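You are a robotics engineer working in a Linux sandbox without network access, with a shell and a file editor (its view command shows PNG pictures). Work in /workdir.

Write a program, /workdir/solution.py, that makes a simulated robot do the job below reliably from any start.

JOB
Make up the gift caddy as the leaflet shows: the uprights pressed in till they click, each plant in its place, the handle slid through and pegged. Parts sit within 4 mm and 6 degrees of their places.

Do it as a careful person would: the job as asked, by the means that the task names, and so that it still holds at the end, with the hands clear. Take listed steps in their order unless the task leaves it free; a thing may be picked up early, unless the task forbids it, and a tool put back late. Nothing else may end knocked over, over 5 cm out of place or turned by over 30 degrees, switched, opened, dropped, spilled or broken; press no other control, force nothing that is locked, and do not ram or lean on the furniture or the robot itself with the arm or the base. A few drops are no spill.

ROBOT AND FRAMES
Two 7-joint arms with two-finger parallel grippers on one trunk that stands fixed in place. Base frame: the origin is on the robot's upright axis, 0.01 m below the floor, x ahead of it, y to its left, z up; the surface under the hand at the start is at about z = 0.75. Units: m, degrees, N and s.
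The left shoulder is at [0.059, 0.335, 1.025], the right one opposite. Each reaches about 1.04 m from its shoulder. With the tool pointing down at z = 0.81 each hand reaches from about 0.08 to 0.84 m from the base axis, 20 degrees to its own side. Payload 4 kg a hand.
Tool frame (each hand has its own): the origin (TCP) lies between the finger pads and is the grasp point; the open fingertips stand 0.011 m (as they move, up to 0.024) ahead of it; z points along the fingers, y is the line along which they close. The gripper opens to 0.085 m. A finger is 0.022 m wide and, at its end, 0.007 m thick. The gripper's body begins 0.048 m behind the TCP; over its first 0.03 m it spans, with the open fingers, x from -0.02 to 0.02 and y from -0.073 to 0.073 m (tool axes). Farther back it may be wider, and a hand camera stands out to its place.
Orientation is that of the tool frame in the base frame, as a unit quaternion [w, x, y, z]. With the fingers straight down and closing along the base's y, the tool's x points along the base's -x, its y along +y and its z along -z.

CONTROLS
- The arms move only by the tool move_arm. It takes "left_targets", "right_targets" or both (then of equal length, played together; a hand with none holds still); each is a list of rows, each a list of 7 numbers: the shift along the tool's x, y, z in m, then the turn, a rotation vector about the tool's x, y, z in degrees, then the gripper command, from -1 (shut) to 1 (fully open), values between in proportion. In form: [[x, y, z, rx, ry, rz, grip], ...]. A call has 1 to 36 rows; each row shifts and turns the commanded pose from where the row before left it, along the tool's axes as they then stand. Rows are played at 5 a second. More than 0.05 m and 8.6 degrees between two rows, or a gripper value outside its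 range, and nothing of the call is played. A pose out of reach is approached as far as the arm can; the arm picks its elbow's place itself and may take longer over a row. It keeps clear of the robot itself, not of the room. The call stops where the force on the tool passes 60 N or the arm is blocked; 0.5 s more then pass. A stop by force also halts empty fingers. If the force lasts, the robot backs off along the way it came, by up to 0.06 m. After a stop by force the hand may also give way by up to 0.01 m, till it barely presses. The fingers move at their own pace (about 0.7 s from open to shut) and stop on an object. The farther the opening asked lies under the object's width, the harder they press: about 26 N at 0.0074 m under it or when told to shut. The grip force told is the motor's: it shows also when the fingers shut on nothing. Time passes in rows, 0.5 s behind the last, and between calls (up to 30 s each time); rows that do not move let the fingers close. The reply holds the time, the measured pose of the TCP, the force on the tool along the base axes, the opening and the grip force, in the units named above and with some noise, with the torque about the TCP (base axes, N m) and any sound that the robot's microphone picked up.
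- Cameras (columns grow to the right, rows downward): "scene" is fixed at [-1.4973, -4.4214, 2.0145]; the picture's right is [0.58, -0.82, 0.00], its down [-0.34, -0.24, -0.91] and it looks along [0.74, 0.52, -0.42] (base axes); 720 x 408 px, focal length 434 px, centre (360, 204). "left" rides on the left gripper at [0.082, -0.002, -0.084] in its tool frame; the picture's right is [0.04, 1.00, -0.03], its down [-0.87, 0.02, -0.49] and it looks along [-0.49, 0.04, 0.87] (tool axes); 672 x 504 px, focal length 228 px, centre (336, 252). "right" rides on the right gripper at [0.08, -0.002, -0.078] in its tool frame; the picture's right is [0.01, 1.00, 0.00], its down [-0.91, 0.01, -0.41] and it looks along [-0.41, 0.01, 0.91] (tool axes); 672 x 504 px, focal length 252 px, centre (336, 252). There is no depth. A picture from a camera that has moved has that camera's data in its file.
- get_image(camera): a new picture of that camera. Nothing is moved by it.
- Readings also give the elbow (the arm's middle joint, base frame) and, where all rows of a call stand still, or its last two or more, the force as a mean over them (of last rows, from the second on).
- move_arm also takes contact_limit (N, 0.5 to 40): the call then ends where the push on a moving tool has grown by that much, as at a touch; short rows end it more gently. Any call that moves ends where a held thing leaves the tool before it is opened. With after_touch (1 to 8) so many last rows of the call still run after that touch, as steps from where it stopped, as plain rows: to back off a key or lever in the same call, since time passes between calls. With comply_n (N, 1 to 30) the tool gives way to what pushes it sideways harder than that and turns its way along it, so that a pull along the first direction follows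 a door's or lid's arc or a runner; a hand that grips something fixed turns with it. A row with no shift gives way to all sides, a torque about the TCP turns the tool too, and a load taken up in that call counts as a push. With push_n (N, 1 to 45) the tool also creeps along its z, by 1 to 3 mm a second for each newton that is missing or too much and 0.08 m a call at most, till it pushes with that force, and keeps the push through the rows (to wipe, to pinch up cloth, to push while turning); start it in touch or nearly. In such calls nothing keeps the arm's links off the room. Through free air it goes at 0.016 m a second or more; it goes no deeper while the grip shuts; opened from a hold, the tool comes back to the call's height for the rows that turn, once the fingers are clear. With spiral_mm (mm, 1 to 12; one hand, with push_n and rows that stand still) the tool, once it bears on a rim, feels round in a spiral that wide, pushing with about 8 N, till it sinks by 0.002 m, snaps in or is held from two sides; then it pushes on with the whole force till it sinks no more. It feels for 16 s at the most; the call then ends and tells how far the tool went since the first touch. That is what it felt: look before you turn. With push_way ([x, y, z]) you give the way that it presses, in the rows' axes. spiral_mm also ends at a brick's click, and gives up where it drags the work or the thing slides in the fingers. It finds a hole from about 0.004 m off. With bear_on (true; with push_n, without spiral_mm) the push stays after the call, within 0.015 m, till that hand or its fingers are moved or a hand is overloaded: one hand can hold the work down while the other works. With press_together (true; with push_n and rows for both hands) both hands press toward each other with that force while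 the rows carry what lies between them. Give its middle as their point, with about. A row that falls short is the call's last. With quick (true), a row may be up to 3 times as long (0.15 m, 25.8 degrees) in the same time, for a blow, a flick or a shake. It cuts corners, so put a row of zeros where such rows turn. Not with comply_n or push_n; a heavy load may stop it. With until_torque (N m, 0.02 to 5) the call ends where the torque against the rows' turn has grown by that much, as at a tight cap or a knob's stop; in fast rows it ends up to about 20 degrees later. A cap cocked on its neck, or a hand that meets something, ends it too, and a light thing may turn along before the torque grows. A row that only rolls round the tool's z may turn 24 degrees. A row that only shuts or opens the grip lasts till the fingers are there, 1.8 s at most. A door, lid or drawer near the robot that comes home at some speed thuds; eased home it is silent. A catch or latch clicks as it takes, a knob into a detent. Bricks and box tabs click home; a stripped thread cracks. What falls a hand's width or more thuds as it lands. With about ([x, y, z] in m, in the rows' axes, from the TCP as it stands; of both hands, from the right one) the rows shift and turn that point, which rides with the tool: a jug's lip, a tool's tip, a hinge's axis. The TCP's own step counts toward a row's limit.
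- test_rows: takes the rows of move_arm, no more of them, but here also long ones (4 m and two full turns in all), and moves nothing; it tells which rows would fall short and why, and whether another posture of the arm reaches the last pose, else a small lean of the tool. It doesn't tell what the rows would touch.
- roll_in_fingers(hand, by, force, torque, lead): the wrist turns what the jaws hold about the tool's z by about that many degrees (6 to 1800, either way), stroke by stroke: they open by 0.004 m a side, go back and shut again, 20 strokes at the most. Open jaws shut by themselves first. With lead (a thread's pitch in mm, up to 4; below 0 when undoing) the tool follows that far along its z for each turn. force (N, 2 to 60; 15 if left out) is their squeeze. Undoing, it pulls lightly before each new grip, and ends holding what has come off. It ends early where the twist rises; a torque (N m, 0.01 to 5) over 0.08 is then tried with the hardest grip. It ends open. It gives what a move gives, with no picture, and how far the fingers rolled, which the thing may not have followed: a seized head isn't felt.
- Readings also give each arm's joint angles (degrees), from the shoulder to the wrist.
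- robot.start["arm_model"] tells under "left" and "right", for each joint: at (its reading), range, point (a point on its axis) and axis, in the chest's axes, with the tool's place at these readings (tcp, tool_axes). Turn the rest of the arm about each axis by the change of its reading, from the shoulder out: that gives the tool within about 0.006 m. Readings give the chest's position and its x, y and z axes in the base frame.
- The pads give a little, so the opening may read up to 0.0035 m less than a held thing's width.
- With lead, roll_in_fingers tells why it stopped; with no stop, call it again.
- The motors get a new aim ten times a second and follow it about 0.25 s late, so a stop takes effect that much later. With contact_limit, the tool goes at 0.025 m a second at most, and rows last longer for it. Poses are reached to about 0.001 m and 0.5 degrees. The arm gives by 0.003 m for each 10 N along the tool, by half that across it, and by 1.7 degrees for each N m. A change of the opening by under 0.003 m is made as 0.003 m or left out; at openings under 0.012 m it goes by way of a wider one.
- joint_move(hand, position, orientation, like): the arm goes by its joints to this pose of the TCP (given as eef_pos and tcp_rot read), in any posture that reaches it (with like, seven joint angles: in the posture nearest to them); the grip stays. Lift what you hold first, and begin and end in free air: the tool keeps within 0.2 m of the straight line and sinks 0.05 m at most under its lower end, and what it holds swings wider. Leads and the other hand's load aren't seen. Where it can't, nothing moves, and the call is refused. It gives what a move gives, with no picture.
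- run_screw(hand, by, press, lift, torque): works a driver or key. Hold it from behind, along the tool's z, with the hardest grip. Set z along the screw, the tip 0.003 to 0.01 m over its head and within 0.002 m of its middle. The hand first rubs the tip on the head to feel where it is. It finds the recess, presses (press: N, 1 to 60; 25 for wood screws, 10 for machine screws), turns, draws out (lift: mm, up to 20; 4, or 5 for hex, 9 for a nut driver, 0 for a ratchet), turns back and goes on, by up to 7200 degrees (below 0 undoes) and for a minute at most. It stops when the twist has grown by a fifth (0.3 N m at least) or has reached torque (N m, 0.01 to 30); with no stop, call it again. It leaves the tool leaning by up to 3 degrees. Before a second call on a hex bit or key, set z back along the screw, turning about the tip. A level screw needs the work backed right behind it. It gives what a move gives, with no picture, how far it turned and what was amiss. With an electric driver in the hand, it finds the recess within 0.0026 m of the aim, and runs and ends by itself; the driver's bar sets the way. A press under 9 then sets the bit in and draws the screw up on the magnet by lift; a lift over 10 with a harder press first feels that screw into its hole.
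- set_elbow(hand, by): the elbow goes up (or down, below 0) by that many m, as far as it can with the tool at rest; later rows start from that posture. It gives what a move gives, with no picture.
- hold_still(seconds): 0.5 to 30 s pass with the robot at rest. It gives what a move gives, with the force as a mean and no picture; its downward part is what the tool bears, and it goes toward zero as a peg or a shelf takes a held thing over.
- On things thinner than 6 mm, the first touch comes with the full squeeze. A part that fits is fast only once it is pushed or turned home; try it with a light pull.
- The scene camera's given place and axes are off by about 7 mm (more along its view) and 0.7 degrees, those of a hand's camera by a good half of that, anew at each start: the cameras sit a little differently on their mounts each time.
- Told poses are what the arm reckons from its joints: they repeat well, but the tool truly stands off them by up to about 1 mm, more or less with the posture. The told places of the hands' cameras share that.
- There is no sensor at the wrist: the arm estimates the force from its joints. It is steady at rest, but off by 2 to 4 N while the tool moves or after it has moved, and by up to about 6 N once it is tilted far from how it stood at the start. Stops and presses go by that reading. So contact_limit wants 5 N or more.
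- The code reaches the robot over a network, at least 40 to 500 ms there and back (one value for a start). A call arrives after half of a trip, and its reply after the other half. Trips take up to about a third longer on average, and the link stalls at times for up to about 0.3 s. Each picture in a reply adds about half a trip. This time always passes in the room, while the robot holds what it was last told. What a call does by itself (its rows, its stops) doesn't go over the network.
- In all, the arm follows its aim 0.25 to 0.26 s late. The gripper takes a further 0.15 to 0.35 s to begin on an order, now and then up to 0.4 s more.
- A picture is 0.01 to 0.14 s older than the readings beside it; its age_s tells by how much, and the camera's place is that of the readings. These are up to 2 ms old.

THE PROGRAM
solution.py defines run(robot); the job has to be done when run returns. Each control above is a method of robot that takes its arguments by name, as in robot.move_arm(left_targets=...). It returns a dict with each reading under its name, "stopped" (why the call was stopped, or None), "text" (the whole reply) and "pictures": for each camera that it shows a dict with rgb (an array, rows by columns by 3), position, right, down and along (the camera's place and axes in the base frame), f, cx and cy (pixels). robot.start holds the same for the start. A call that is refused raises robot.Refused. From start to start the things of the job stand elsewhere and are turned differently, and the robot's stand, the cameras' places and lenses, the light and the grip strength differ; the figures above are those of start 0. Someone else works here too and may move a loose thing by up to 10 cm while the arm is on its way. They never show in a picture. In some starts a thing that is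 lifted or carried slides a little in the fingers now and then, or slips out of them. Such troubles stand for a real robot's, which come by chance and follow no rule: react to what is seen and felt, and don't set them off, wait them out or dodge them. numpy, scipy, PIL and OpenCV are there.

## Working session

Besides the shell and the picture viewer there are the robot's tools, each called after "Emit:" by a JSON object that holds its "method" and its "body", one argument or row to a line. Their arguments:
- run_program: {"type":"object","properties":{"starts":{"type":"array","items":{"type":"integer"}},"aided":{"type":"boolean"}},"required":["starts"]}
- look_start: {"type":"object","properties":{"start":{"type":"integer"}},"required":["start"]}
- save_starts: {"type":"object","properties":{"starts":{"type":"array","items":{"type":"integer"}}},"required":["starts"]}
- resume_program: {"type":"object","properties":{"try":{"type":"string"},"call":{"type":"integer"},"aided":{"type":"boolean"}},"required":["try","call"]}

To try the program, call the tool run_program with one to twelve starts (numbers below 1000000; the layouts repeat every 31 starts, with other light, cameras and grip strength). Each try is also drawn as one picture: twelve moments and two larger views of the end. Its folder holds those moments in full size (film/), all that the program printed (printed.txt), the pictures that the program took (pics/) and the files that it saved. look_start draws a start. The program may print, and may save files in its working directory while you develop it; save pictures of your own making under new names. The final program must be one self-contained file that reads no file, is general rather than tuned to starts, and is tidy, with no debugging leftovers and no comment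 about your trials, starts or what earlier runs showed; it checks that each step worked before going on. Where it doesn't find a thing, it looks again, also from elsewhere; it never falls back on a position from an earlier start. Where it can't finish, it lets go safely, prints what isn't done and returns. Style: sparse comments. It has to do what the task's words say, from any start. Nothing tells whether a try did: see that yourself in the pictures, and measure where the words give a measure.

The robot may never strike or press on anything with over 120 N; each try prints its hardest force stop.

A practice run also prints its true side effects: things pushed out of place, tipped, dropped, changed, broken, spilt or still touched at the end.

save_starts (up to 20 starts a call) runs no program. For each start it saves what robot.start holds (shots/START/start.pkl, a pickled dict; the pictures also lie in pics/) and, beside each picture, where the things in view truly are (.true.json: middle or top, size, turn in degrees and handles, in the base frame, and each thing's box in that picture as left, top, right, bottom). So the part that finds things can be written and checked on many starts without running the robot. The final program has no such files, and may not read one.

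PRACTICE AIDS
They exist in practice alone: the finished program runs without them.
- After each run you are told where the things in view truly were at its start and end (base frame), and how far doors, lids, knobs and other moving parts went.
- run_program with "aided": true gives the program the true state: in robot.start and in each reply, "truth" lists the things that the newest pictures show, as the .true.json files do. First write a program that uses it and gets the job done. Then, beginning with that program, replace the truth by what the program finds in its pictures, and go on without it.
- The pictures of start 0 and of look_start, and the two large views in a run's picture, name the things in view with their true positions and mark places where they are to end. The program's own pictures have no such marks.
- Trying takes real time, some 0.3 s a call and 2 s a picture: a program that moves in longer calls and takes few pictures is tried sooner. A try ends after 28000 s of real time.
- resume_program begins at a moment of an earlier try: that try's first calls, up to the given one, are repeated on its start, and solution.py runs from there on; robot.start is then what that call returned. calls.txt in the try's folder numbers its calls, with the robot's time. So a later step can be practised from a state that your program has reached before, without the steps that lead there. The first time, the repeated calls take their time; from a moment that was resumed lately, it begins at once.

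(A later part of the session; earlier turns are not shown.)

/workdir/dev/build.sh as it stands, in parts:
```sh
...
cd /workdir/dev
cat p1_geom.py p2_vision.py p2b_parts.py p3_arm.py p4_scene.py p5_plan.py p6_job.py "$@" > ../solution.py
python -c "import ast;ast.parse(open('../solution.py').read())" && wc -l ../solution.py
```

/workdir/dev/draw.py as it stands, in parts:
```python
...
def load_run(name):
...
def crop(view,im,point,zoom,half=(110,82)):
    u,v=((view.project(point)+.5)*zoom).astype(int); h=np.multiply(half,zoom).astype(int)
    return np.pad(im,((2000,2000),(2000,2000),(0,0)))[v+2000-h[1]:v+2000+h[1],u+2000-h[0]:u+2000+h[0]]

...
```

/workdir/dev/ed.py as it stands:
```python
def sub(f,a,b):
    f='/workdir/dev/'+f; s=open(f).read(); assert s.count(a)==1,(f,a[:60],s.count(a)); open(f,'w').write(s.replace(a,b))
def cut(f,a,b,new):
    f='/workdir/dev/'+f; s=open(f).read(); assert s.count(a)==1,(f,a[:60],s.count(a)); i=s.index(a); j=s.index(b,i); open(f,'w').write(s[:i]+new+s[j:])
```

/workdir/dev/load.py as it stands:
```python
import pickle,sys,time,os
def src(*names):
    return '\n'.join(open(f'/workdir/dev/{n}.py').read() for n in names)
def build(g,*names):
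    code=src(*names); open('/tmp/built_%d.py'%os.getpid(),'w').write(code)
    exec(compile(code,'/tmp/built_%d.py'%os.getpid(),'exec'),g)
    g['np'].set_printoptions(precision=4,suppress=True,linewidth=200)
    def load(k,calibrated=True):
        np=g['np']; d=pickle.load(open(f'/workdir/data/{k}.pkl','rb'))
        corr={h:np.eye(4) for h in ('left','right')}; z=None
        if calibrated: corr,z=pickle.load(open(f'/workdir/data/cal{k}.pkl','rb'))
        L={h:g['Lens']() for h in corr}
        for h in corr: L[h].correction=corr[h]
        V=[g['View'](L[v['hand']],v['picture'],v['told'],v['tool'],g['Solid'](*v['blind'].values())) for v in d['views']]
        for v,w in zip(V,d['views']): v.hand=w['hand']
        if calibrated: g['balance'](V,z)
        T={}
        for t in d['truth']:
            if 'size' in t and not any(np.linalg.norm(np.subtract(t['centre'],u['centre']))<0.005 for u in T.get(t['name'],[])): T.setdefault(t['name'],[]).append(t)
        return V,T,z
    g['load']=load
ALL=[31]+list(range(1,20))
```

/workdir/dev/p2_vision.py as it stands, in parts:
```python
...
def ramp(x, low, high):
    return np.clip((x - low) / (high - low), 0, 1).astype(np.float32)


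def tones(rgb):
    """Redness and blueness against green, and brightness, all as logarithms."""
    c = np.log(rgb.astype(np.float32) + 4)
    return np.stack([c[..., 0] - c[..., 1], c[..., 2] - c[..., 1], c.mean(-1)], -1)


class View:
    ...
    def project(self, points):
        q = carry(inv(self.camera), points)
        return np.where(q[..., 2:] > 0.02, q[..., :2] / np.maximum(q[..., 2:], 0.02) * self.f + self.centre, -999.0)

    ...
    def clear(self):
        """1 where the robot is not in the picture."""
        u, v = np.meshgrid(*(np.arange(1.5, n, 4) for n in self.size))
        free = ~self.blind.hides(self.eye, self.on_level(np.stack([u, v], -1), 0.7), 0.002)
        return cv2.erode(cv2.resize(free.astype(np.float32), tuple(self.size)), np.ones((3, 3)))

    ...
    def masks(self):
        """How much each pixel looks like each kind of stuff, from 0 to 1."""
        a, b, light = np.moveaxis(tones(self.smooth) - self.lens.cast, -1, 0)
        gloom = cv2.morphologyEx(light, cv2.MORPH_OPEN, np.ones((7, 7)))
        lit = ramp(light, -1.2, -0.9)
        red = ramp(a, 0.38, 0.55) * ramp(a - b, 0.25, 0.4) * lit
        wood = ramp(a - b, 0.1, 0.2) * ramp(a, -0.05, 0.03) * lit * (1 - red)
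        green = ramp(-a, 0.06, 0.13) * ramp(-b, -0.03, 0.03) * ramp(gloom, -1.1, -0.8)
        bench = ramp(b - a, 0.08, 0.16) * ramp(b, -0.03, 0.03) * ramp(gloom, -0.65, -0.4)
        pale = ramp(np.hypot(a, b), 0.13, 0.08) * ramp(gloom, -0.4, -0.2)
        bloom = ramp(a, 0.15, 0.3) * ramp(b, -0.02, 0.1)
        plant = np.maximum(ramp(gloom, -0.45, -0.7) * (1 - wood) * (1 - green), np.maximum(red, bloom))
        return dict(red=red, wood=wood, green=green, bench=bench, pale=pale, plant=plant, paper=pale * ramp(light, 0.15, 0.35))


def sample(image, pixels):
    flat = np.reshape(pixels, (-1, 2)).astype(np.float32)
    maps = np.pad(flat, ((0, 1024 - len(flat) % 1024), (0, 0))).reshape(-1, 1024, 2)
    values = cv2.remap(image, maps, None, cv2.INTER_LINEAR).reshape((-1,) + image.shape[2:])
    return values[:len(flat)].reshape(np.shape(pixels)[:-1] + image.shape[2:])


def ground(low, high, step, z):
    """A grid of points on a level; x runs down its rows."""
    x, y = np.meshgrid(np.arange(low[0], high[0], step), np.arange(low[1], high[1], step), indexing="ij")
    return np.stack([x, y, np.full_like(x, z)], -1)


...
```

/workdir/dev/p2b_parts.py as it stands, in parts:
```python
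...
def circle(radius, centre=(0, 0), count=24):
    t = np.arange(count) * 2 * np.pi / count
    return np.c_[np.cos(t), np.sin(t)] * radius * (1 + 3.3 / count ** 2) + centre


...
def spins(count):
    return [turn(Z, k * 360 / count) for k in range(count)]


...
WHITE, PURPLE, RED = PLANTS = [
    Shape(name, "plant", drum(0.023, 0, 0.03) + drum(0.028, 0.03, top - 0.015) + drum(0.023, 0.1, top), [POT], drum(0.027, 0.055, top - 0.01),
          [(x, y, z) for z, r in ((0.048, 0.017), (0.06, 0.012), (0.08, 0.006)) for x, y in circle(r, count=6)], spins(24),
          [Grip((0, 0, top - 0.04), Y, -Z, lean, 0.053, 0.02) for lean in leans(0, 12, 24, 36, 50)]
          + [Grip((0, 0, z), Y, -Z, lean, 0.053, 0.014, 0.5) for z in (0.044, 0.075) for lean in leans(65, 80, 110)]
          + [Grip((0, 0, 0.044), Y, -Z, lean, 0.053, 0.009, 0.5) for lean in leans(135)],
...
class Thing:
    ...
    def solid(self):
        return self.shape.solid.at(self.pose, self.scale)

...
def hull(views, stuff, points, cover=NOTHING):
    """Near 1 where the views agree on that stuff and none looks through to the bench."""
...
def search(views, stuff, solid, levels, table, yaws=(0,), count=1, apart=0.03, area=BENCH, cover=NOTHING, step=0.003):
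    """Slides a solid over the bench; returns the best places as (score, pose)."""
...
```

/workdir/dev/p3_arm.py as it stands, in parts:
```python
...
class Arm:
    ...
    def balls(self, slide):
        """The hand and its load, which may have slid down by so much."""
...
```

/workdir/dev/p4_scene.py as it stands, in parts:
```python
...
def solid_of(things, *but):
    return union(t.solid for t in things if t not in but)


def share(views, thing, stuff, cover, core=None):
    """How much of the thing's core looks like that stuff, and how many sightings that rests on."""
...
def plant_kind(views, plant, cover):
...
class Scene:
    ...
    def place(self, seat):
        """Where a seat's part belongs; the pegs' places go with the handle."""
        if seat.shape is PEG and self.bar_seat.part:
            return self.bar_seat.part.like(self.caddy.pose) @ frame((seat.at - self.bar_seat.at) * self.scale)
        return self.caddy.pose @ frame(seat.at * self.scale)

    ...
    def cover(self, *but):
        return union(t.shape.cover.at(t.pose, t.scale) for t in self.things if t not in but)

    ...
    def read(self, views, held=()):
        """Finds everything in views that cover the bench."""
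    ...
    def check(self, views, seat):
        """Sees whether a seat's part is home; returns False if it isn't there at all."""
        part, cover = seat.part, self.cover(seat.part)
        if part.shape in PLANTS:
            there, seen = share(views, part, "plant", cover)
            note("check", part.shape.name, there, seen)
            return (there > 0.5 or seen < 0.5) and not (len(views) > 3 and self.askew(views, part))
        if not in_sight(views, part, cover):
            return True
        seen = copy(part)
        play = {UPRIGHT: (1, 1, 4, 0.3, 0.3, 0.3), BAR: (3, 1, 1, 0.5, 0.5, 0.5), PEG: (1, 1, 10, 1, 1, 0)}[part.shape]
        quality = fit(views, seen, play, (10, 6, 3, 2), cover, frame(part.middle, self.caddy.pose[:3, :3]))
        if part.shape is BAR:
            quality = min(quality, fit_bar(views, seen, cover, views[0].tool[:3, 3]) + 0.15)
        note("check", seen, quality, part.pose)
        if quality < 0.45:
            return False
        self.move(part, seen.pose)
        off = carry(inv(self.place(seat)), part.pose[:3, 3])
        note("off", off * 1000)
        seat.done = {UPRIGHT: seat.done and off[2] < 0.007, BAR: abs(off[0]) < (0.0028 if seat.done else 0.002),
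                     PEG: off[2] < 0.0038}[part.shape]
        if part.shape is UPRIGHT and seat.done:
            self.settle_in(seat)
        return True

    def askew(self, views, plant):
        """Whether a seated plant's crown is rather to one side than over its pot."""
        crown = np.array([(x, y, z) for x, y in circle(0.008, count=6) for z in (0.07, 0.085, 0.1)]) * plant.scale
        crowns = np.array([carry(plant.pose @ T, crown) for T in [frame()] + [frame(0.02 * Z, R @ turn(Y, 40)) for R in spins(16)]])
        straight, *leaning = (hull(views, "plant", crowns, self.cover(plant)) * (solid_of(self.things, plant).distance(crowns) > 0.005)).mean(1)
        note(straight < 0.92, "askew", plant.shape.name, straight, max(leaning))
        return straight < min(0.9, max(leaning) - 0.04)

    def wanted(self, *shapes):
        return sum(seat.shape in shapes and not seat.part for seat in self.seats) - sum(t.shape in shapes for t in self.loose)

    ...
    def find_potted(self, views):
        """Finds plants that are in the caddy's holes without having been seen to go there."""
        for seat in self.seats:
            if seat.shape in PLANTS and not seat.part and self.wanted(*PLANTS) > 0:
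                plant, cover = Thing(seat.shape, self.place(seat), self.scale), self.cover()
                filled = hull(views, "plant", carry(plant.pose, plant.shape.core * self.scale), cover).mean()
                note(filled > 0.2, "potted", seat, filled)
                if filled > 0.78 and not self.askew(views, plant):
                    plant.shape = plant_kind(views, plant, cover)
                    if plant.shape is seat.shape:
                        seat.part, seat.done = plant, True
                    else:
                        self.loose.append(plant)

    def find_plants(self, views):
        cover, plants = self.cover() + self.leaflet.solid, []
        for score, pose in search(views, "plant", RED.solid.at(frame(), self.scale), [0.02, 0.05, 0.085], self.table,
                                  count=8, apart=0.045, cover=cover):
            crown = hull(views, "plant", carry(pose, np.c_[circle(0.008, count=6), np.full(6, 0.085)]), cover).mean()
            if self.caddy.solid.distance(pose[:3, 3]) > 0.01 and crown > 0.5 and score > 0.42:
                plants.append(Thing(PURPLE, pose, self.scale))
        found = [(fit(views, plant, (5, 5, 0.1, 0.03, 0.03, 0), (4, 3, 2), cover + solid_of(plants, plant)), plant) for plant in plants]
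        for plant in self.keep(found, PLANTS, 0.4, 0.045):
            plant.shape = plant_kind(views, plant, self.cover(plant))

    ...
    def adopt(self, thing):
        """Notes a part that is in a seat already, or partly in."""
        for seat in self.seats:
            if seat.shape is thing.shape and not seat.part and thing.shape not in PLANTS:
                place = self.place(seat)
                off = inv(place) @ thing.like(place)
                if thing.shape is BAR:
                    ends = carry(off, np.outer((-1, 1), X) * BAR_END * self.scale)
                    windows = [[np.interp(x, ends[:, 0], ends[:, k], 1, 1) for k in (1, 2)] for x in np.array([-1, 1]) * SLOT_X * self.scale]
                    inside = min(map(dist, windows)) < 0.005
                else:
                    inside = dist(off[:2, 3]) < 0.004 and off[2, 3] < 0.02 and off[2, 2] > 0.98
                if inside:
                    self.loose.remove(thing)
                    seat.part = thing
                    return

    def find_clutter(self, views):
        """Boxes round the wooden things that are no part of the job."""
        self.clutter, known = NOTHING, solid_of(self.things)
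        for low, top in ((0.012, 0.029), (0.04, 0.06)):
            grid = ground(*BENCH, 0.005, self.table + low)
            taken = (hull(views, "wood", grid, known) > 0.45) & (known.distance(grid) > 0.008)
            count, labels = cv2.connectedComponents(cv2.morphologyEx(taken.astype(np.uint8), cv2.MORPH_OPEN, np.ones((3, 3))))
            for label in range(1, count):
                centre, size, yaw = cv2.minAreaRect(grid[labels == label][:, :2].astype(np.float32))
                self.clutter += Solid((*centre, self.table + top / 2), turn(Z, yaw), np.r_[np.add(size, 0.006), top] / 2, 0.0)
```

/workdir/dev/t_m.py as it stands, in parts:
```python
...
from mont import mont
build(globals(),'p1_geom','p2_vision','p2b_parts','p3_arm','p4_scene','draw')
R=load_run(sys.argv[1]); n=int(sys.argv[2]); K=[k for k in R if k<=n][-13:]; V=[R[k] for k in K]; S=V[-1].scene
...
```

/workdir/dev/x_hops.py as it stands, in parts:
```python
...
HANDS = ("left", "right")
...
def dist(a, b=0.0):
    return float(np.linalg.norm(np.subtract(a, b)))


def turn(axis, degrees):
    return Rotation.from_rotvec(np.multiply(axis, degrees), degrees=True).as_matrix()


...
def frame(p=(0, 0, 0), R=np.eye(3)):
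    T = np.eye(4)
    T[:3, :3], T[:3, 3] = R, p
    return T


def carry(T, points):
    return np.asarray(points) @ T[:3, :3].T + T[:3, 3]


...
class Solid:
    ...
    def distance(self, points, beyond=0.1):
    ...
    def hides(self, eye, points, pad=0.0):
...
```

View /tmp/m.png

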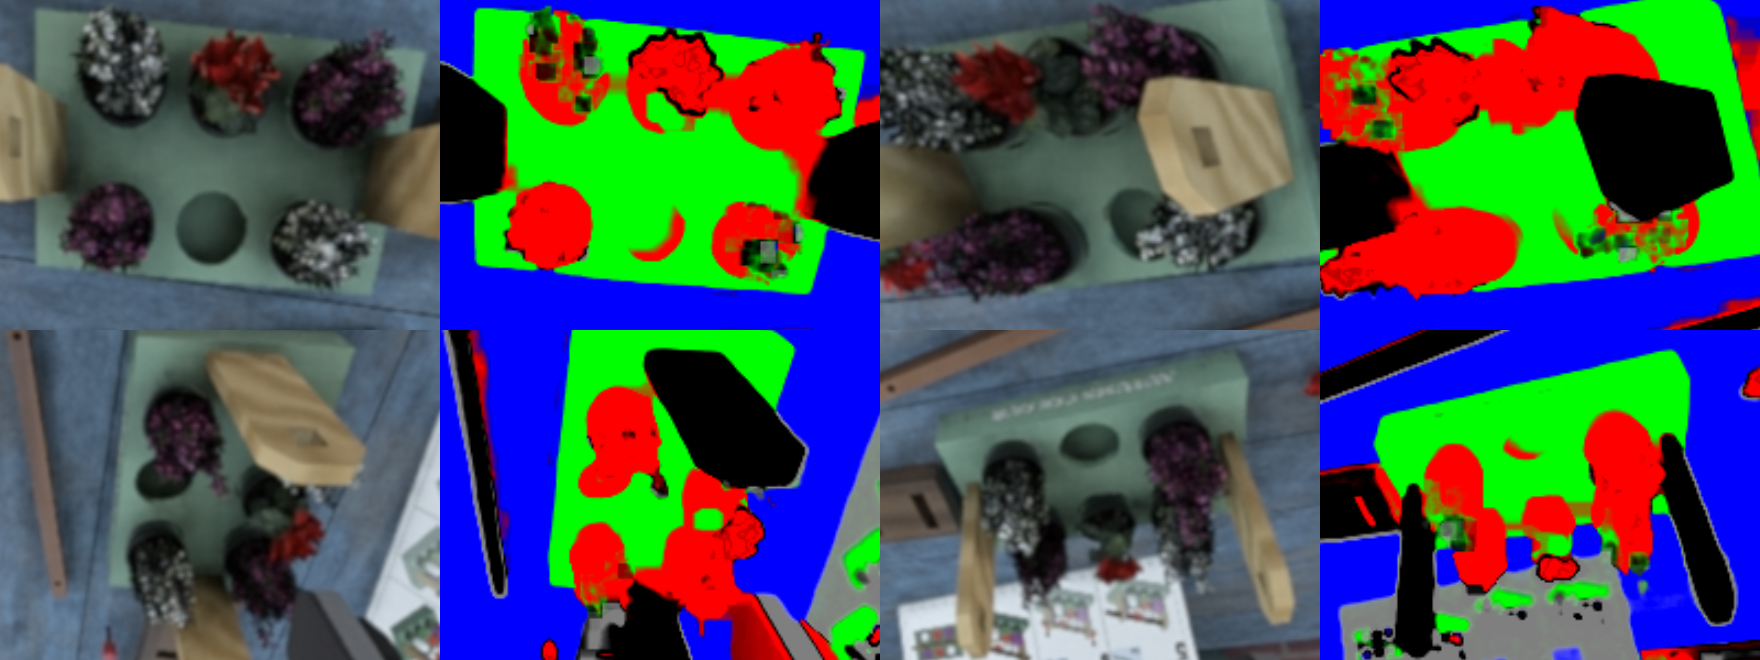

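```bash
cd /workdir/dev; cat > t_m2.py <<'E'
from load import *
import glob
build(globals(),'p1_geom','p2_vision','p2b_parts','p3_arm','p4_scene','draw')
R=load_run('041_start69'); ims=[]
for n in (297,379,263,max(k for k in R if k<=442)-9):
    v=R[min(R,key=lambda k:abs(k-n))]
    a,b,light=np.moveaxis(tones(v.smooth)-v.lens.cast,-1,0)
    k=np.ones((9,9))
    grain=cv2.morphologyEx(light,cv2.MORPH_CLOSE,k)-cv2.morphologyEx(light,cv2.MORPH_OPEN,k)
    grain=cv2.morphologyEx(grain,cv2.MORPH_OPEN,k)
    M=np.stack([v.masks['plant'],v.masks['green'],v.masks['bench']],-1)+v.masks['pale'][...,None]*0.5
    ims.append(np.hstack([v.rgb,(M.clip(0,1)*255).astype(np.uint8),np.repeat((ramp(grain,0,1)*255).astype(np.uint8)[...,None],3,2)])[40:380])
cv2.imwrite('/tmp/m.png',np.vstack(ims)[...,::-1])
E
python t_m2.py; grep -h "check .*\(heather\|cycl\)" ../runs/0{33,34,41}_start*/log.txt | awk '$7>0.5{printf "%s %.1f\n",$4,$6}' | sort | uniq -c
```

```text
      1 purple 0.9
    222 purple 1.0
      1 red 0.5
      1 red 0.6
      8 red 0.7
     25 red 0.8
     62 red 0.9
    107 red 1.0
      1 white 0.5
      5 white 0.6
      9 white 0.7
     15 white 0.8
     67 white 0.9
    103 white 1.0
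```

View /tmp/m.png

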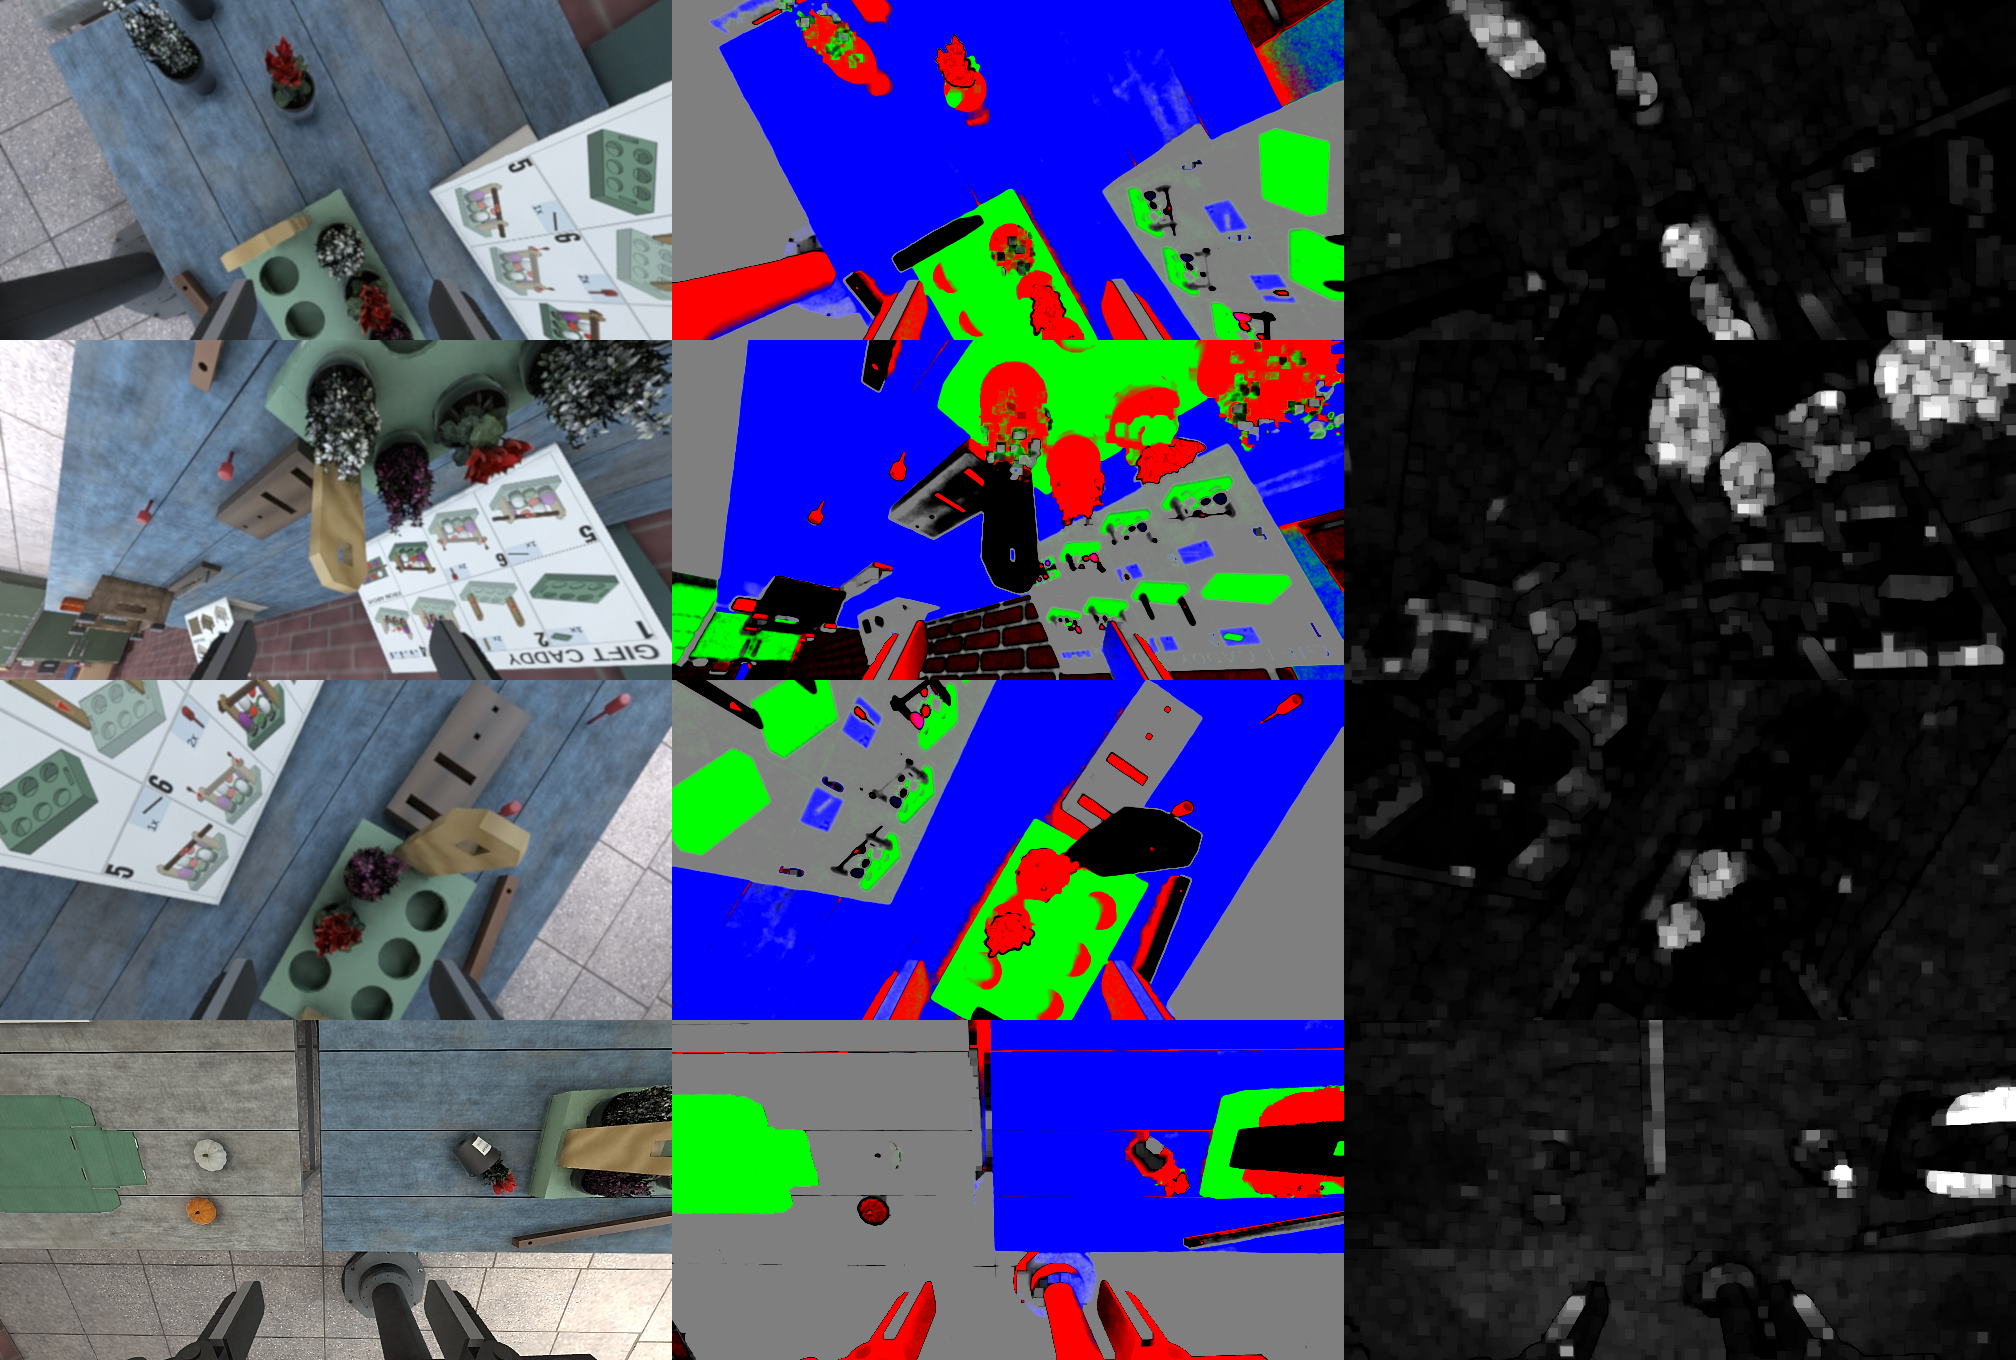

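```bash
cd /workdir/dev; python - <<'E'
from ed import *
sub('p2_vision.py','''        gloom = cv2.morphologyEx(light, cv2.MORPH_OPEN, np.ones((7, 7)))
''','''        gloom = opened(light, 7)
        speckle = ramp(opened(-opened(-light, 9) - opened(light, 9), 9), 0.22, 0.36) * ramp(cv2.blur(light, (15, 15)), 0.1, -0.1)
''')
sub('p2_vision.py','''        plant = np.maximum(ramp(gloom, -0.45, -0.7) * (1 - wood) * (1 - green), np.maximum(red, bloom))
''','''        plant = -opened(-np.max([ramp(gloom, -0.45, -0.7) * (1 - wood) * (1 - green), red, bloom, speckle], 0), 5)
''')
sub('p2_vision.py','''def tones(rgb):''','''def opened(image, size):
    """The image without its bright details under that size."""
    return cv2.morphologyEx(image, cv2.MORPH_OPEN, np.ones((size, size)))


def tones(rgb):''')
sub('p4_scene.py','''cv2.morphologyEx(taken.astype(np.uint8), cv2.MORPH_OPEN, np.ones((3, 3)))''','''opened(taken.astype(np.uint8), 3)''')
E
cat > t_m3.py <<'E'
from load import *
import glob,re
build(globals(),'p1_geom','p2_vision','p2b_parts','p3_arm','p4_scene','draw')
LOG=[]
def note(*w):
    if len(w)>1 and isinstance(w[1],str) and w[1]=='askew': LOG.append((w[3],w[4]))
for f in sorted(glob.glob('/workdir/runs/03[34]_start*/log.txt')+glob.glob('/workdir/runs/041_start*/log.txt'))[int(sys.argv[1])::2]:
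    run=f.split('/')[3]; L=open(f).read().splitlines()
    ns=sorted({int(l.split()[0]) for l in L if re.search(' check .*(heather|cycl)',l)})
    R=load_run(run); close=[]; empt=[]; sv=[]; LOG.clear(); he=[0]
    for n in ns:
        if n not in R: continue
        survey=any(l.startswith('%d '%n) and 'check upright' in l for l in L)
        if survey and len(sv)>8: continue
        V=[R[k] for k in R if k<=n][-13 if survey else -1:]; S=V[-1].scene
        for seat in S.seats[2:8]:
            p=seat.part or Thing(seat.shape,S.place(seat),S.scale); c=S.cover(p)
            t,seen=share(V,p,'plant',c)
            if seen>0.5 and (seat.part or not survey): (sv if survey else close if seat.part else empt).append(t)
            if survey and seat.part: S.askew(V,p)
            if survey and not seat.part: he.append(hull(V,'plant',carry(p.pose,p.shape.core*S.scale),c).mean())
        for v in V: [v.__dict__.pop(k,0) for k in ('masks','smooth','clear')]
    A=np.array(LOG or [(1,0)])
    print(run,'close min %.2f'%min(close or [9]),'empty med %.2f max %.2f'%(np.median(empt or [0]),max(empt or [0])),'survey min %.2f'%min(sv or [9]),'straight min %.2f lean-straight max %.2f'%(A[:,0].min(),(A[:,1]-A[:,0]).max()),'hull empty %.2f'%max(he),flush=True)
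    del R
E
(python t_m3.py 0 > /tmp/a0 2>&1 & python t_m3.py 1 > /tmp/a1 2>&1; wait); cat /tmp/a0 /tmp/a1
```

```text
033_start34 close min 0.99 empty med 0.42 max 0.59 survey min 0.93 straight min 0.99 lean-straight max -0.09 hull empty 0.00
033_start38 close min 0.85 empty med 0.55 max 0.80 survey min 0.95 straight min 1.00 lean-straight max -0.15 hull empty 0.23
033_start41 close min 0.59 empty med 0.32 max 0.41 survey min 0.82 straight min 0.94 lean-straight max -0.21 hull empty 0.29
033_start47 close min 0.92 empty med 0.33 max 0.79 survey min 0.98 straight min 1.00 lean-straight max -0.08 hull empty 0.00
033_start50 close min 0.91 empty med 0.60 max 0.76 survey min 0.99 straight min 1.00 lean-straight max -0.11 hull empty 0.00
033_start66 close min 0.92 empty med 0.43 max 0.73 survey min 0.95 straight min 0.99 lean-straight max -0.19 hull empty 0.39
034_start36 close min 0.79 empty med 0.28 max 0.55 survey min 0.86 straight min 0.92 lean-straight max -0.14 hull empty 0.00
034_start38 close min 0.67 empty med 0.31 max 0.59 survey min 0.88 straight min 0.97 lean-straight max -0.02 hull empty 0.28
034_start42 close min 0.92 empty med 0.34 max 0.77 survey min 0.84 straight min 0.93 lean-straight max -0.10 hull empty 0.00
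034_start45 close min 9.00 empty med 0.00 max 0.00 survey min 9.00 straight min 1.00 lean-straight max -1.00 hull empty 0.00
034_start49 close min 0.93 empty med 0.47 max 0.87 survey min 0.97 straight min 1.00 lean-straight max -0.03 hull empty 0.00
034_start63 close min 0.92 empty med 0.39 max 0.64 survey min 0.99 straight min 0.98 lean-straight max -0.07 hull empty 0.00
041_start41 close min 0.85 empty med 0.38 max 0.78 survey min 0.95 straight min 1.00 lean-straight max -0.30 hull empty 0.32
041_start45 close min 0.89 empty med 0.45 max 0.76 survey min 0.98 straight min 1.00 lean-straight max -0.02 hull empty 0.00
041_start65 close min 0.58 empty med 0.56 max 0.80 survey min 0.79 straight min 0.91 lean-straight max -0.09 hull empty 0.52
041_start69 close min 0.53 empty med 0.26 max 0.58 survey min 0.66 straight min 0.61 lean-straight max 0.01 hull empty 0.93
041_start71 close min 0.97 empty med 0.35 max 0.63 survey min 0.85 straight min 0.93 lean-straight max -0.16 hull empty 0.28
041_start78 close min 0.97 empty med 0.37 max 0.83 survey min 0.99 straight min 1.00 lean-straight max -0.08 hull empty 1.00
033_start37 close min 0.93 empty med 0.47 max 0.58 survey min 0.94 straight min 1.00 lean-straight max -0.27 hull empty 0.21
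033_start40 close min 0.93 empty med 0.32 max 0.61 survey min 0.80 straight min 0.91 lean-straight max -0.09 hull empty 0.00
033_start45 close min 0.89 empty med 0.44 max 0.86 survey min 1.00 straight min 1.00 lean-straight max -0.00 hull empty 0.40
033_start48 close min 1.00 empty med 0.31 max 0.93 survey min 0.99 straight min 1.00 lean-straight max -0.16 hull empty 0.00
033_start64 close min 0.95 empty med 0.29 max 0.67 survey min 1.00 straight min 1.00 lean-straight max -0.00 hull empty 0.00
033_start67 close min 0.85 empty med 0.43 max 0.71 survey min 0.95 straight min 0.99 lean-straight max -0.09 hull empty 0.00
034_start37 close min 0.78 empty med 0.36 max 0.51 survey min 0.95 straight min 1.00 lean-straight max -0.09 hull empty 0.00
034_start41 close min 0.89 empty med 0.40 max 0.55 survey min 0.43 straight min 0.34 lean-straight max 0.39 hull empty 0.27
034_start44 close min 0.84 empty med 0.46 max 1.00 survey min 0.96 straight min 1.00 lean-straight max 0.00 hull empty 1.00
034_start46 close min 0.79 empty med 0.45 max 0.88 survey min 1.00 straight min 1.00 lean-straight max -0.06 hull empty 0.95
034_start62 close min 0.96 empty med 0.44 max 0.76 survey min 0.97 straight min 1.00 lean-straight max -0.20 hull empty 0.00
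034_start66 close min 0.84 empty med 0.40 max 0.78 survey min 0.96 straight min 0.97 lean-straight max -0.24 hull empty 0.00
041_start44 close min 0.79 empty med 0.33 max 0.75 survey min 0.99 straight min 1.00 lean-straight max -0.03 hull empty 0.00
041_start62 close min 1.00 empty med 0.39 max 0.70 survey min 0.99 straight min 1.00 lean-straight max -0.22 hull empty 0.00
041_start68 close min 0.84 empty med 0.42 max 0.54 survey min 0.96 straight min 1.00 lean-straight max -0.09 hull empty 0.00
041_start70 close min 0.76 empty med 0.27 max 0.56 survey min 0.93 straight min 0.99 lean-straight max -0.11 hull empty 0.00
041_start74 close min 0.79 empty med 0.32 max 0.59 survey min 0.88 straight min 0.98 lean-straight max -0.14 hull empty 0.00
041_start79 close min 0.99 empty med 0.29 max 0.63 survey min 0.96 straight min 1.00 lean-straight max -0.20 hull empty 0.00
```

```bash
cd /workdir/dev; cat > t_m4.py <<'E'
from load import *
import glob,re
build(globals(),'p1_geom','p2_vision','p2b_parts','p3_arm','p4_scene','draw')
ims=[]
for run,lim in (('033_start41',1),('041_start65',1),('041_start69',4),('034_start38',1),('033_start40',1)):
    f='/workdir/runs/%s/log.txt'%run; L=open(f).read().splitlines()
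    ns=sorted({int(l.split()[0]) for l in L if re.search(' check .*(heather|cycl)',l)})
    R=load_run(run); C=[]
    for n in ns:
        survey=any(l.startswith('%d '%n) and 'check upright' in l for l in L)
        if survey and run not in('041_start69','033_start40') or n>450 and run=='041_start69': continue
        V=[R[k] for k in R if k<=n][-13 if survey else -1:]; S=V[-1].scene
        for v in V:
          for seat in S.seats[2:8]:
            if seat.part:
                t,seen=share([v],seat.part,'plant',S.cover(seat.part))
                if seen>0.5: C.append((t,v,seat.part))
    for t,v,p in sorted(C,key=lambda c:c[0])[:lim]:
        z=3; P=p.middle; print(run,v.d['n'],p.shape.name,round(t,2))
        M=np.stack([v.masks['plant'],v.masks['green']*(1-v.masks['plant']),v.masks['bench']],-1)+v.masks['pale'][...,None]*0.5
        im=cv2.resize((M.clip(0,1)*255).astype(np.uint8),None,fx=z,fy=z)
        for u in v.project(carry(p.pose,p.shape.core*p.scale)): cv2.circle(im,tuple(((u+.5)*z).astype(int).tolist()),2,(255,255,255),-1)
        ims.append(np.hstack([crop(v,cv2.resize(v.rgb,None,fx=z,fy=z),P,z,(45,45)),crop(v,im,P,z,(45,45))]))
    del R
ims.append(ims[0]*0)
cv2.imwrite('/tmp/m.png',np.vstack([np.hstack(ims[k:k+3]) for k in (0,3,6)])[...,::-1])
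E
python t_m4.py
```

```text
033_start41 371 red cyclamen 0.59
041_start65 676 red cyclamen 0.58
041_start69 406 red cyclamen 0.28
041_start69 379 red cyclamen 0.53
041_start69 409 red cyclamen 0.61
041_start69 422 white heather 0.68
034_start38 470 red cyclamen 0.67
033_start40 455 red cyclamen 0.6
```

View /tmp/m.png

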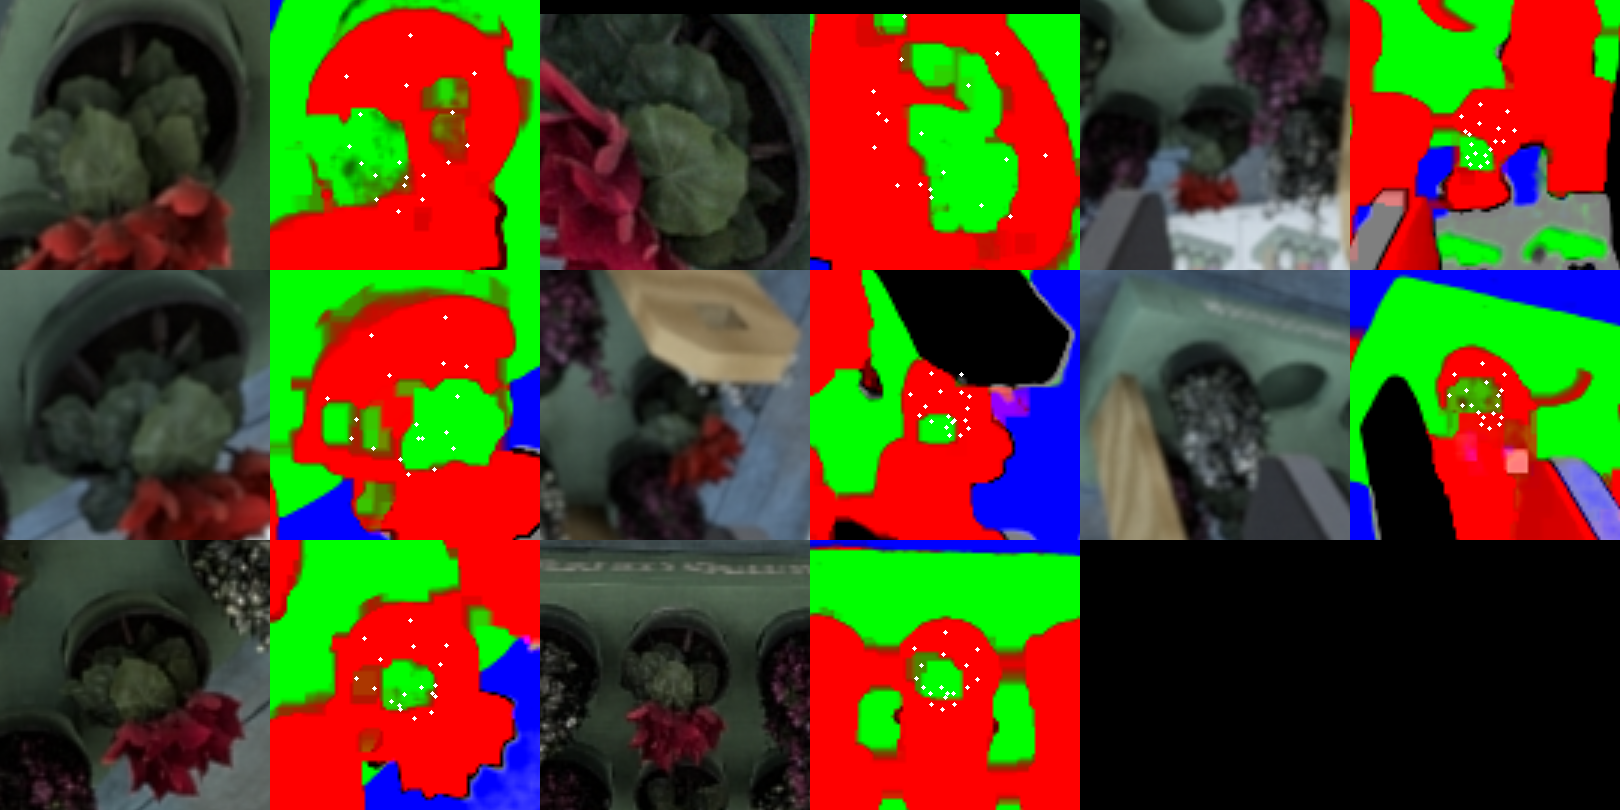

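```bash
cd /workdir/dev; cat > t_m5.py <<'E'
from load import *
import glob,re
build(globals(),'p1_geom','p2_vision','p2b_parts','p3_arm','p4_scene','draw')
for f in sorted(glob.glob('/workdir/runs/034_start*/log.txt')+glob.glob('/workdir/runs/041_start*/log.txt'))[int(sys.argv[1])::2]:
    run=f.split('/')[3]; R=load_run(run); K=list(R); V=[R[k] for k in K[:13]]; S=R[K[13]].scene; out=[]
    for hand in HANDS:
        B=[];G=[];W=[];WL=[];PL=[]
        for v in V:
            if v.d['hand']!=hand: continue
            light=(tones(v.smooth)-v.lens.cast)[...,2]; g=opened(-opened(-light,9)-opened(light,9),9); bl=cv2.blur(light,(15,15))
            for L,m,val in ((B,'bench',g),(G,'green',g),(PL,'paper',bl)):
                P={'bench':ground((.42,-.65),(.8,.4),.005,S.table).reshape(-1,3),'green':carry(S.caddy.pose,ground((-.11,-.07),(.11,.07),.003,.04).reshape(-1,3)),'paper':S.leaflet.solid.balls(0.01)[0]}[m]
                u=v.project(P); ok=(sample(v.clear,u)>.9)&~solid_of(S.loose).hides(v.eye,P,0.01)&((sample(v.masks[m],u)>.5)|(m=='paper'))&((m!='paper')|(sample(g,u)>.25)); L+=list(sample(val,u)[ok])
            for p in S.loose:
                if p.shape is WHITE:
                    P=carry(p.pose,np.array([(x,y,z) for x,y in circle(.008,count=6) for z in (.07,.085,.1)])*p.scale); u=v.project(P); ok=(sample(v.clear,u)>.9)&~S.cover(p).hides(v.eye,P); W+=list(sample(g,u)[ok]); WL+=list(sample(bl,u)[ok])
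        out.append('bench %.2f caddy %.2f white5%% %.2f light95 %.2f paper10 %.2f |'%(np.percentile(B,99.5),np.percentile(G or [0],98),np.percentile(W or [9],5),np.percentile(WL or [9],95),np.percentile(PL or [9],10)))
    print(run,*out,flush=True); del R
E
(python t_m5.py 0 > /tmp/a0 2>&1 & python t_m5.py 1 > /tmp/a1 2>&1; wait); cat /tmp/a0 /tmp/a1
```

```text
034_start36 bench 0.17 caddy 0.26 white5% 0.34 light95 -0.28 paper10 0.15 | bench 0.17 caddy 0.10 white5% 0.49 light95 -0.40 paper10 0.20 |
034_start38 bench 0.16 caddy 0.25 white5% 0.45 light95 -0.37 paper10 0.18 | bench 0.21 caddy 0.19 white5% 0.35 light95 -0.44 paper10 -0.07 |
034_start42 bench 0.15 caddy 0.37 white5% 0.57 light95 -0.15 paper10 -0.07 | bench 0.18 caddy 0.12 white5% 0.57 light95 -0.37 paper10 -0.11 |
034_start45 bench 0.13 caddy 0.25 white5% 0.41 light95 -0.40 paper10 -0.10 | bench 0.19 caddy 0.26 white5% 0.68 light95 -0.51 paper10 0.02 |
034_start49 bench 0.17 caddy 0.37 white5% 0.19 light95 -0.40 paper10 9.00 | bench 0.25 caddy 0.23 white5% 0.63 light95 -0.54 paper10 -0.02 |
034_start63 bench 0.16 caddy 0.25 white5% 0.38 light95 -0.24 paper10 0.33 | bench 0.19 caddy 0.19 white5% 0.42 light95 -0.43 paper10 0.22 |
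041_start41 bench 0.12 caddy 0.22 white5% 0.29 light95 -0.27 paper10 -0.08 | bench 0.16 caddy 0.28 white5% 0.40 light95 -0.41 paper10 0.04 |
041_start45 bench 0.14 caddy 0.25 white5% 0.44 light95 -0.43 paper10 -0.07 | bench 0.17 caddy 0.27 white5% 0.69 light95 -0.50 paper10 0.09 |
041_start65 bench 0.12 caddy 0.32 white5% 0.26 light95 -0.25 paper10 0.19 | bench 0.17 caddy 0.30 white5% 0.46 light95 -0.53 paper10 -0.09 |
041_start69 bench 0.21 caddy 0.24 white5% 0.81 light95 -0.37 paper10 0.34 | bench 0.17 caddy 0.17 white5% 0.16 light95 -0.30 paper10 9.00 |
041_start71 bench 0.16 caddy 0.27 white5% 0.52 light95 -0.36 paper10 0.33 | bench 0.17 caddy 0.38 white5% 0.73 light95 -0.39 paper10 -0.01 |
041_start78 bench 0.22 caddy 0.28 white5% 0.85 light95 -0.53 paper10 0.07 | bench 0.21 caddy 0.27 white5% 0.60 light95 -0.57 paper10 -0.15 |
034_start37 bench 0.18 caddy 0.48 white5% 0.44 light95 -0.20 paper10 9.00 | bench 0.21 caddy 0.18 white5% 0.74 light95 -0.47 paper10 0.02 |
034_start41 bench 0.12 caddy 0.21 white5% 0.30 light95 -0.28 paper10 -0.11 | bench 0.17 caddy 0.27 white5% 0.52 light95 -0.39 paper10 0.13 |
034_start44 bench 0.20 caddy 0.47 white5% 0.83 light95 -0.52 paper10 -0.04 | bench 0.16 caddy 0.17 white5% 0.32 light95 -0.52 paper10 0.22 |
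034_start46 bench 0.23 caddy 0.58 white5% 0.69 light95 -0.56 paper10 -0.13 | bench 0.19 caddy 0.46 white5% 0.65 light95 -0.76 paper10 -0.06 |
034_start62 bench 0.11 caddy 0.12 white5% 0.30 light95 -0.44 paper10 0.06 | bench 0.12 caddy 0.12 white5% 0.19 light95 -0.52 paper10 -0.07 |
034_start66 bench 0.14 caddy 0.21 white5% 0.22 light95 -0.34 paper10 0.15 | bench 0.15 caddy 0.26 white5% 0.39 light95 -0.57 paper10 0.13 |
041_start44 bench 0.20 caddy 0.46 white5% 0.72 light95 -0.57 paper10 -0.14 | bench 0.16 caddy 0.19 white5% 0.33 light95 -0.56 paper10 0.24 |
041_start62 bench 0.11 caddy 0.14 white5% 0.31 light95 -0.46 paper10 0.06 | bench 0.12 caddy 0.17 white5% 0.31 light95 -0.55 paper10 -0.07 |
041_start68 bench 0.16 caddy 0.61 white5% 0.47 light95 -0.30 paper10 0.33 | bench 0.18 caddy 0.13 white5% 0.43 light95 -0.34 paper10 0.19 |
041_start70 bench 0.16 caddy 0.30 white5% 0.40 light95 -0.42 paper10 0.04 | bench 0.15 caddy 0.34 white5% 0.33 light95 -0.66 paper10 -0.03 |
041_start74 bench 0.16 caddy 0.46 white5% 0.24 light95 -0.26 paper10 0.10 | bench 0.17 caddy 0.21 white5% 0.36 light95 -0.33 paper10 0.08 |
041_start79 bench 0.12 caddy 0.21 white5% 0.29 light95 -0.56 paper10 0.20 | bench 0.15 caddy 0.26 white5% 0.36 light95 -0.75 paper10 0.12 |
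```

```bash
cd /workdir/dev; python - <<'E'
from ed import *
sub('p2_vision.py','0.22, 0.36) * ramp(cv2.blur(light, (15, 15)), 0.1, -0.1)','0.2, 0.34) * ramp(cv2.blur(light, (15, 15)), 0.05, -0.15)')
cut('p4_scene.py','    def askew(self','    def wanted(','''    def stands(self, views, plant):
        """Whether a seated plant's crown shows over its pot, and not rather to one side."""
        levels = (0.094, 0.1, 0.106) if plant.shape is RED else (0.07, 0.082, 0.094)
        crown = np.array([(x, y, z) for x, y in circle(0.008, count=6) for z in levels]) * plant.scale
        crowns = np.array([carry(plant.pose @ T, crown) for T in [frame()] + [frame(0.02 * Z, R @ turn(Y, 40)) for R in spins(16)]])
        straight, *leaning = (hull(views, "plant", crowns, self.cover(plant)) * (solid_of(self.things, plant).distance(crowns) > 0.005)).mean(1)
        note(0.4 < straight < 0.92, "askew", plant.shape.name, straight, max(leaning))
        return straight > max(0.65, max(leaning) - 0.12)

''')
sub('p4_scene.py','''            return (there > 0.5 or seen < 0.5) and not (len(views) > 3 and self.askew(views, part))
''','''            return (there > 0.4 or seen < 0.5) and (len(views) < 9 or self.stands(views, part))
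''')
cut('p4_scene.py','''                filled = hull(views, "plant", carry(plant.pose, plant.shape.core''','    def find_plants','''                plant.shape = plant_kind(views, plant, self.cover())
                if self.stands(views, plant):
                    self.loose.append(plant)
                    self.adopt(plant)

''')
sub('p4_scene.py','''                plant, cover = Thing(seat.shape, self.place(seat), self.scale), self.cover()
''','''                plant = Thing(seat.shape, self.place(seat), self.scale)
''')
sub('p4_scene.py',''' and not seat.part and thing.shape not in PLANTS:''',''' and not seat.part:''')
sub('p4_scene.py','''                    inside = dist(off[:2, 3]) < 0.004 and off[2, 3] < 0.02 and off[2, 2] > 0.98
                if inside:
                    self.loose.remove(thing)
                    seat.part = thing
''','''                    inside = dist(off[:2, 3]) < 0.004 and off[2, 3] < (0.002 if thing.shape in PLANTS else 0.02) and off[2, 2] > 0.98
                if inside:
                    self.loose.remove(thing)
                    seat.part, seat.done = thing, thing.shape in PLANTS
''')
E
cat > t_m3.py <<'E'
from load import *
import glob,re
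build(globals(),'p1_geom','p2_vision','p2b_parts','p3_arm','p4_scene','draw')
LOG=[]
def note(*w):
    if len(w)>1 and isinstance(w[1],str) and w[1]=='askew': LOG.append((w[3],w[4]))
for f in sorted(glob.glob('/workdir/runs/03[34]_start*/log.txt')+glob.glob('/workdir/runs/041_start*/log.txt'))[int(sys.argv[1])::2]:
    run=f.split('/')[3]; L=open(f).read().splitlines()
    ns=sorted({int(l.split()[0]) for l in L if re.search(' check .*(heather|cycl)',l)})
    R=load_run(run); F=[];E=[]
    for n in ns:
        if n not in R or not any(l.startswith('%d '%n) and 'check upright' in l for l in L) or len(F)>8: continue
        V=[R[k] for k in R if k<=n][-13:]; S=V[-1].scene
        if V[-1].held: continue
        for seat in S.seats[2:8]:
            p=seat.part or Thing(seat.shape,S.place(seat),S.scale)
            kind=plant_kind(V,p,S.cover(p))
            if not seat.part: p.shape=kind
            elif kind is not p.shape: print('   KIND',n,p.shape.name,kind.name)
            S.stands(V,p); (F if seat.part else E).append((round(float(LOG[-1][0]),2),round(float(LOG[-1][1]),2),n,p.shape.name[0]))
        for v in V: [v.__dict__.pop(k,0) for k in ('masks','smooth','clear')]
    print(run,'full',min(F or [0]),'empty',max(E or [0]),flush=True)
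    del R
E
(python t_m3.py 0 > /tmp/a0 2>&1 & python t_m3.py 1 > /tmp/a1 2>&1; wait); cat /tmp/a0 /tmp/a1
```

```text
033_start34 full (1.0, 0.64, 523, 'p') empty 0
033_start38 full (1.0, 0.6, 525, 'w') empty (0.24, 0.69, 451, 'w')
033_start41 full (1.0, 0.51, 433, 'p') empty (0.21, 0.62, 314, 'w')
033_start47 full (1.0, 0.7, 484, 'p') empty 0
033_start50 full (1.0, 0.56, 493, 'w') empty 0
033_start66 full (1.0, 0.52, 464, 'p') empty (0.36, 0.6, 464, 'w')
034_start36 full (0.99, 0.83, 482, 'r') empty 0
034_start38 full (1.0, 0.42, 437, 'w') empty (0.21, 0.68, 437, 'w')
034_start42 full (1.0, 0.63, 484, 'w') empty 0
034_start45 full 0 empty 0
034_start49 full (1.0, 0.68, 479, 'p') empty 0
034_start63 full (0.98, 0.78, 505, 'w') empty 0
041_start41 full (1.0, 0.54, 439, 'w') empty (0.29, 0.51, 439, 'w')
041_start45 full (1.0, 0.74, 499, 'w') empty 0
041_start65 full (0.98, 0.64, 604, 'r') empty (0.2, 0.49, 473, 'w')
041_start69 full (0.94, 0.59, 616, 'p') empty (1.0, 0.9, 555, 'r')
041_start71 full (1.0, 0.43, 212, 'r') empty (0.15, 0.45, 212, 'w')
041_start78 full (1.0, 0.69, 310, 'p') empty (0.4, 0.61, 310, 'w')
033_start37 full (1.0, 0.37, 272, 'r') empty (0.15, 0.3, 272, 'w')
033_start40 full (1.0, 0.56, 489, 'w') empty 0
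033_start45 full (1.0, 0.39, 634, 'w') empty (0.35, 0.64, 431, 'w')
033_start48 full (1.0, 0.68, 470, 'w') empty 0
033_start64 full (1.0, 0.76, 466, 'p') empty 0
033_start67 full (1.0, 0.68, 532, 'p') empty 0
034_start37 full (1.0, 0.66, 556, 'p') empty 0
034_start41 full (0.98, 0.8, 659, 'r') empty (0.2, 0.57, 348, 'w')
034_start44 full (1.0, 0.57, 241, 'r') empty (1.0, 0.79, 456, 'w')
034_start46 full (1.0, 0.69, 207, 'w') empty (0.79, 0.62, 207, 'w')
034_start62 full (1.0, 0.44, 678, 'w') empty 0
034_start66 full (0.97, 0.74, 511, 'w') empty 0
041_start44 full (1.0, 0.68, 495, 'w') empty 0
041_start62 full (1.0, 0.45, 523, 'w') empty 0
041_start68 full (1.0, 0.54, 558, 'p') empty 0
041_start70 full (1.0, 0.48, 494, 'w') empty 0
041_start74 full (1.0, 0.76, 509, 'w') empty 0
041_start79 full (0.99, 0.89, 533, 'r') empty 0
```

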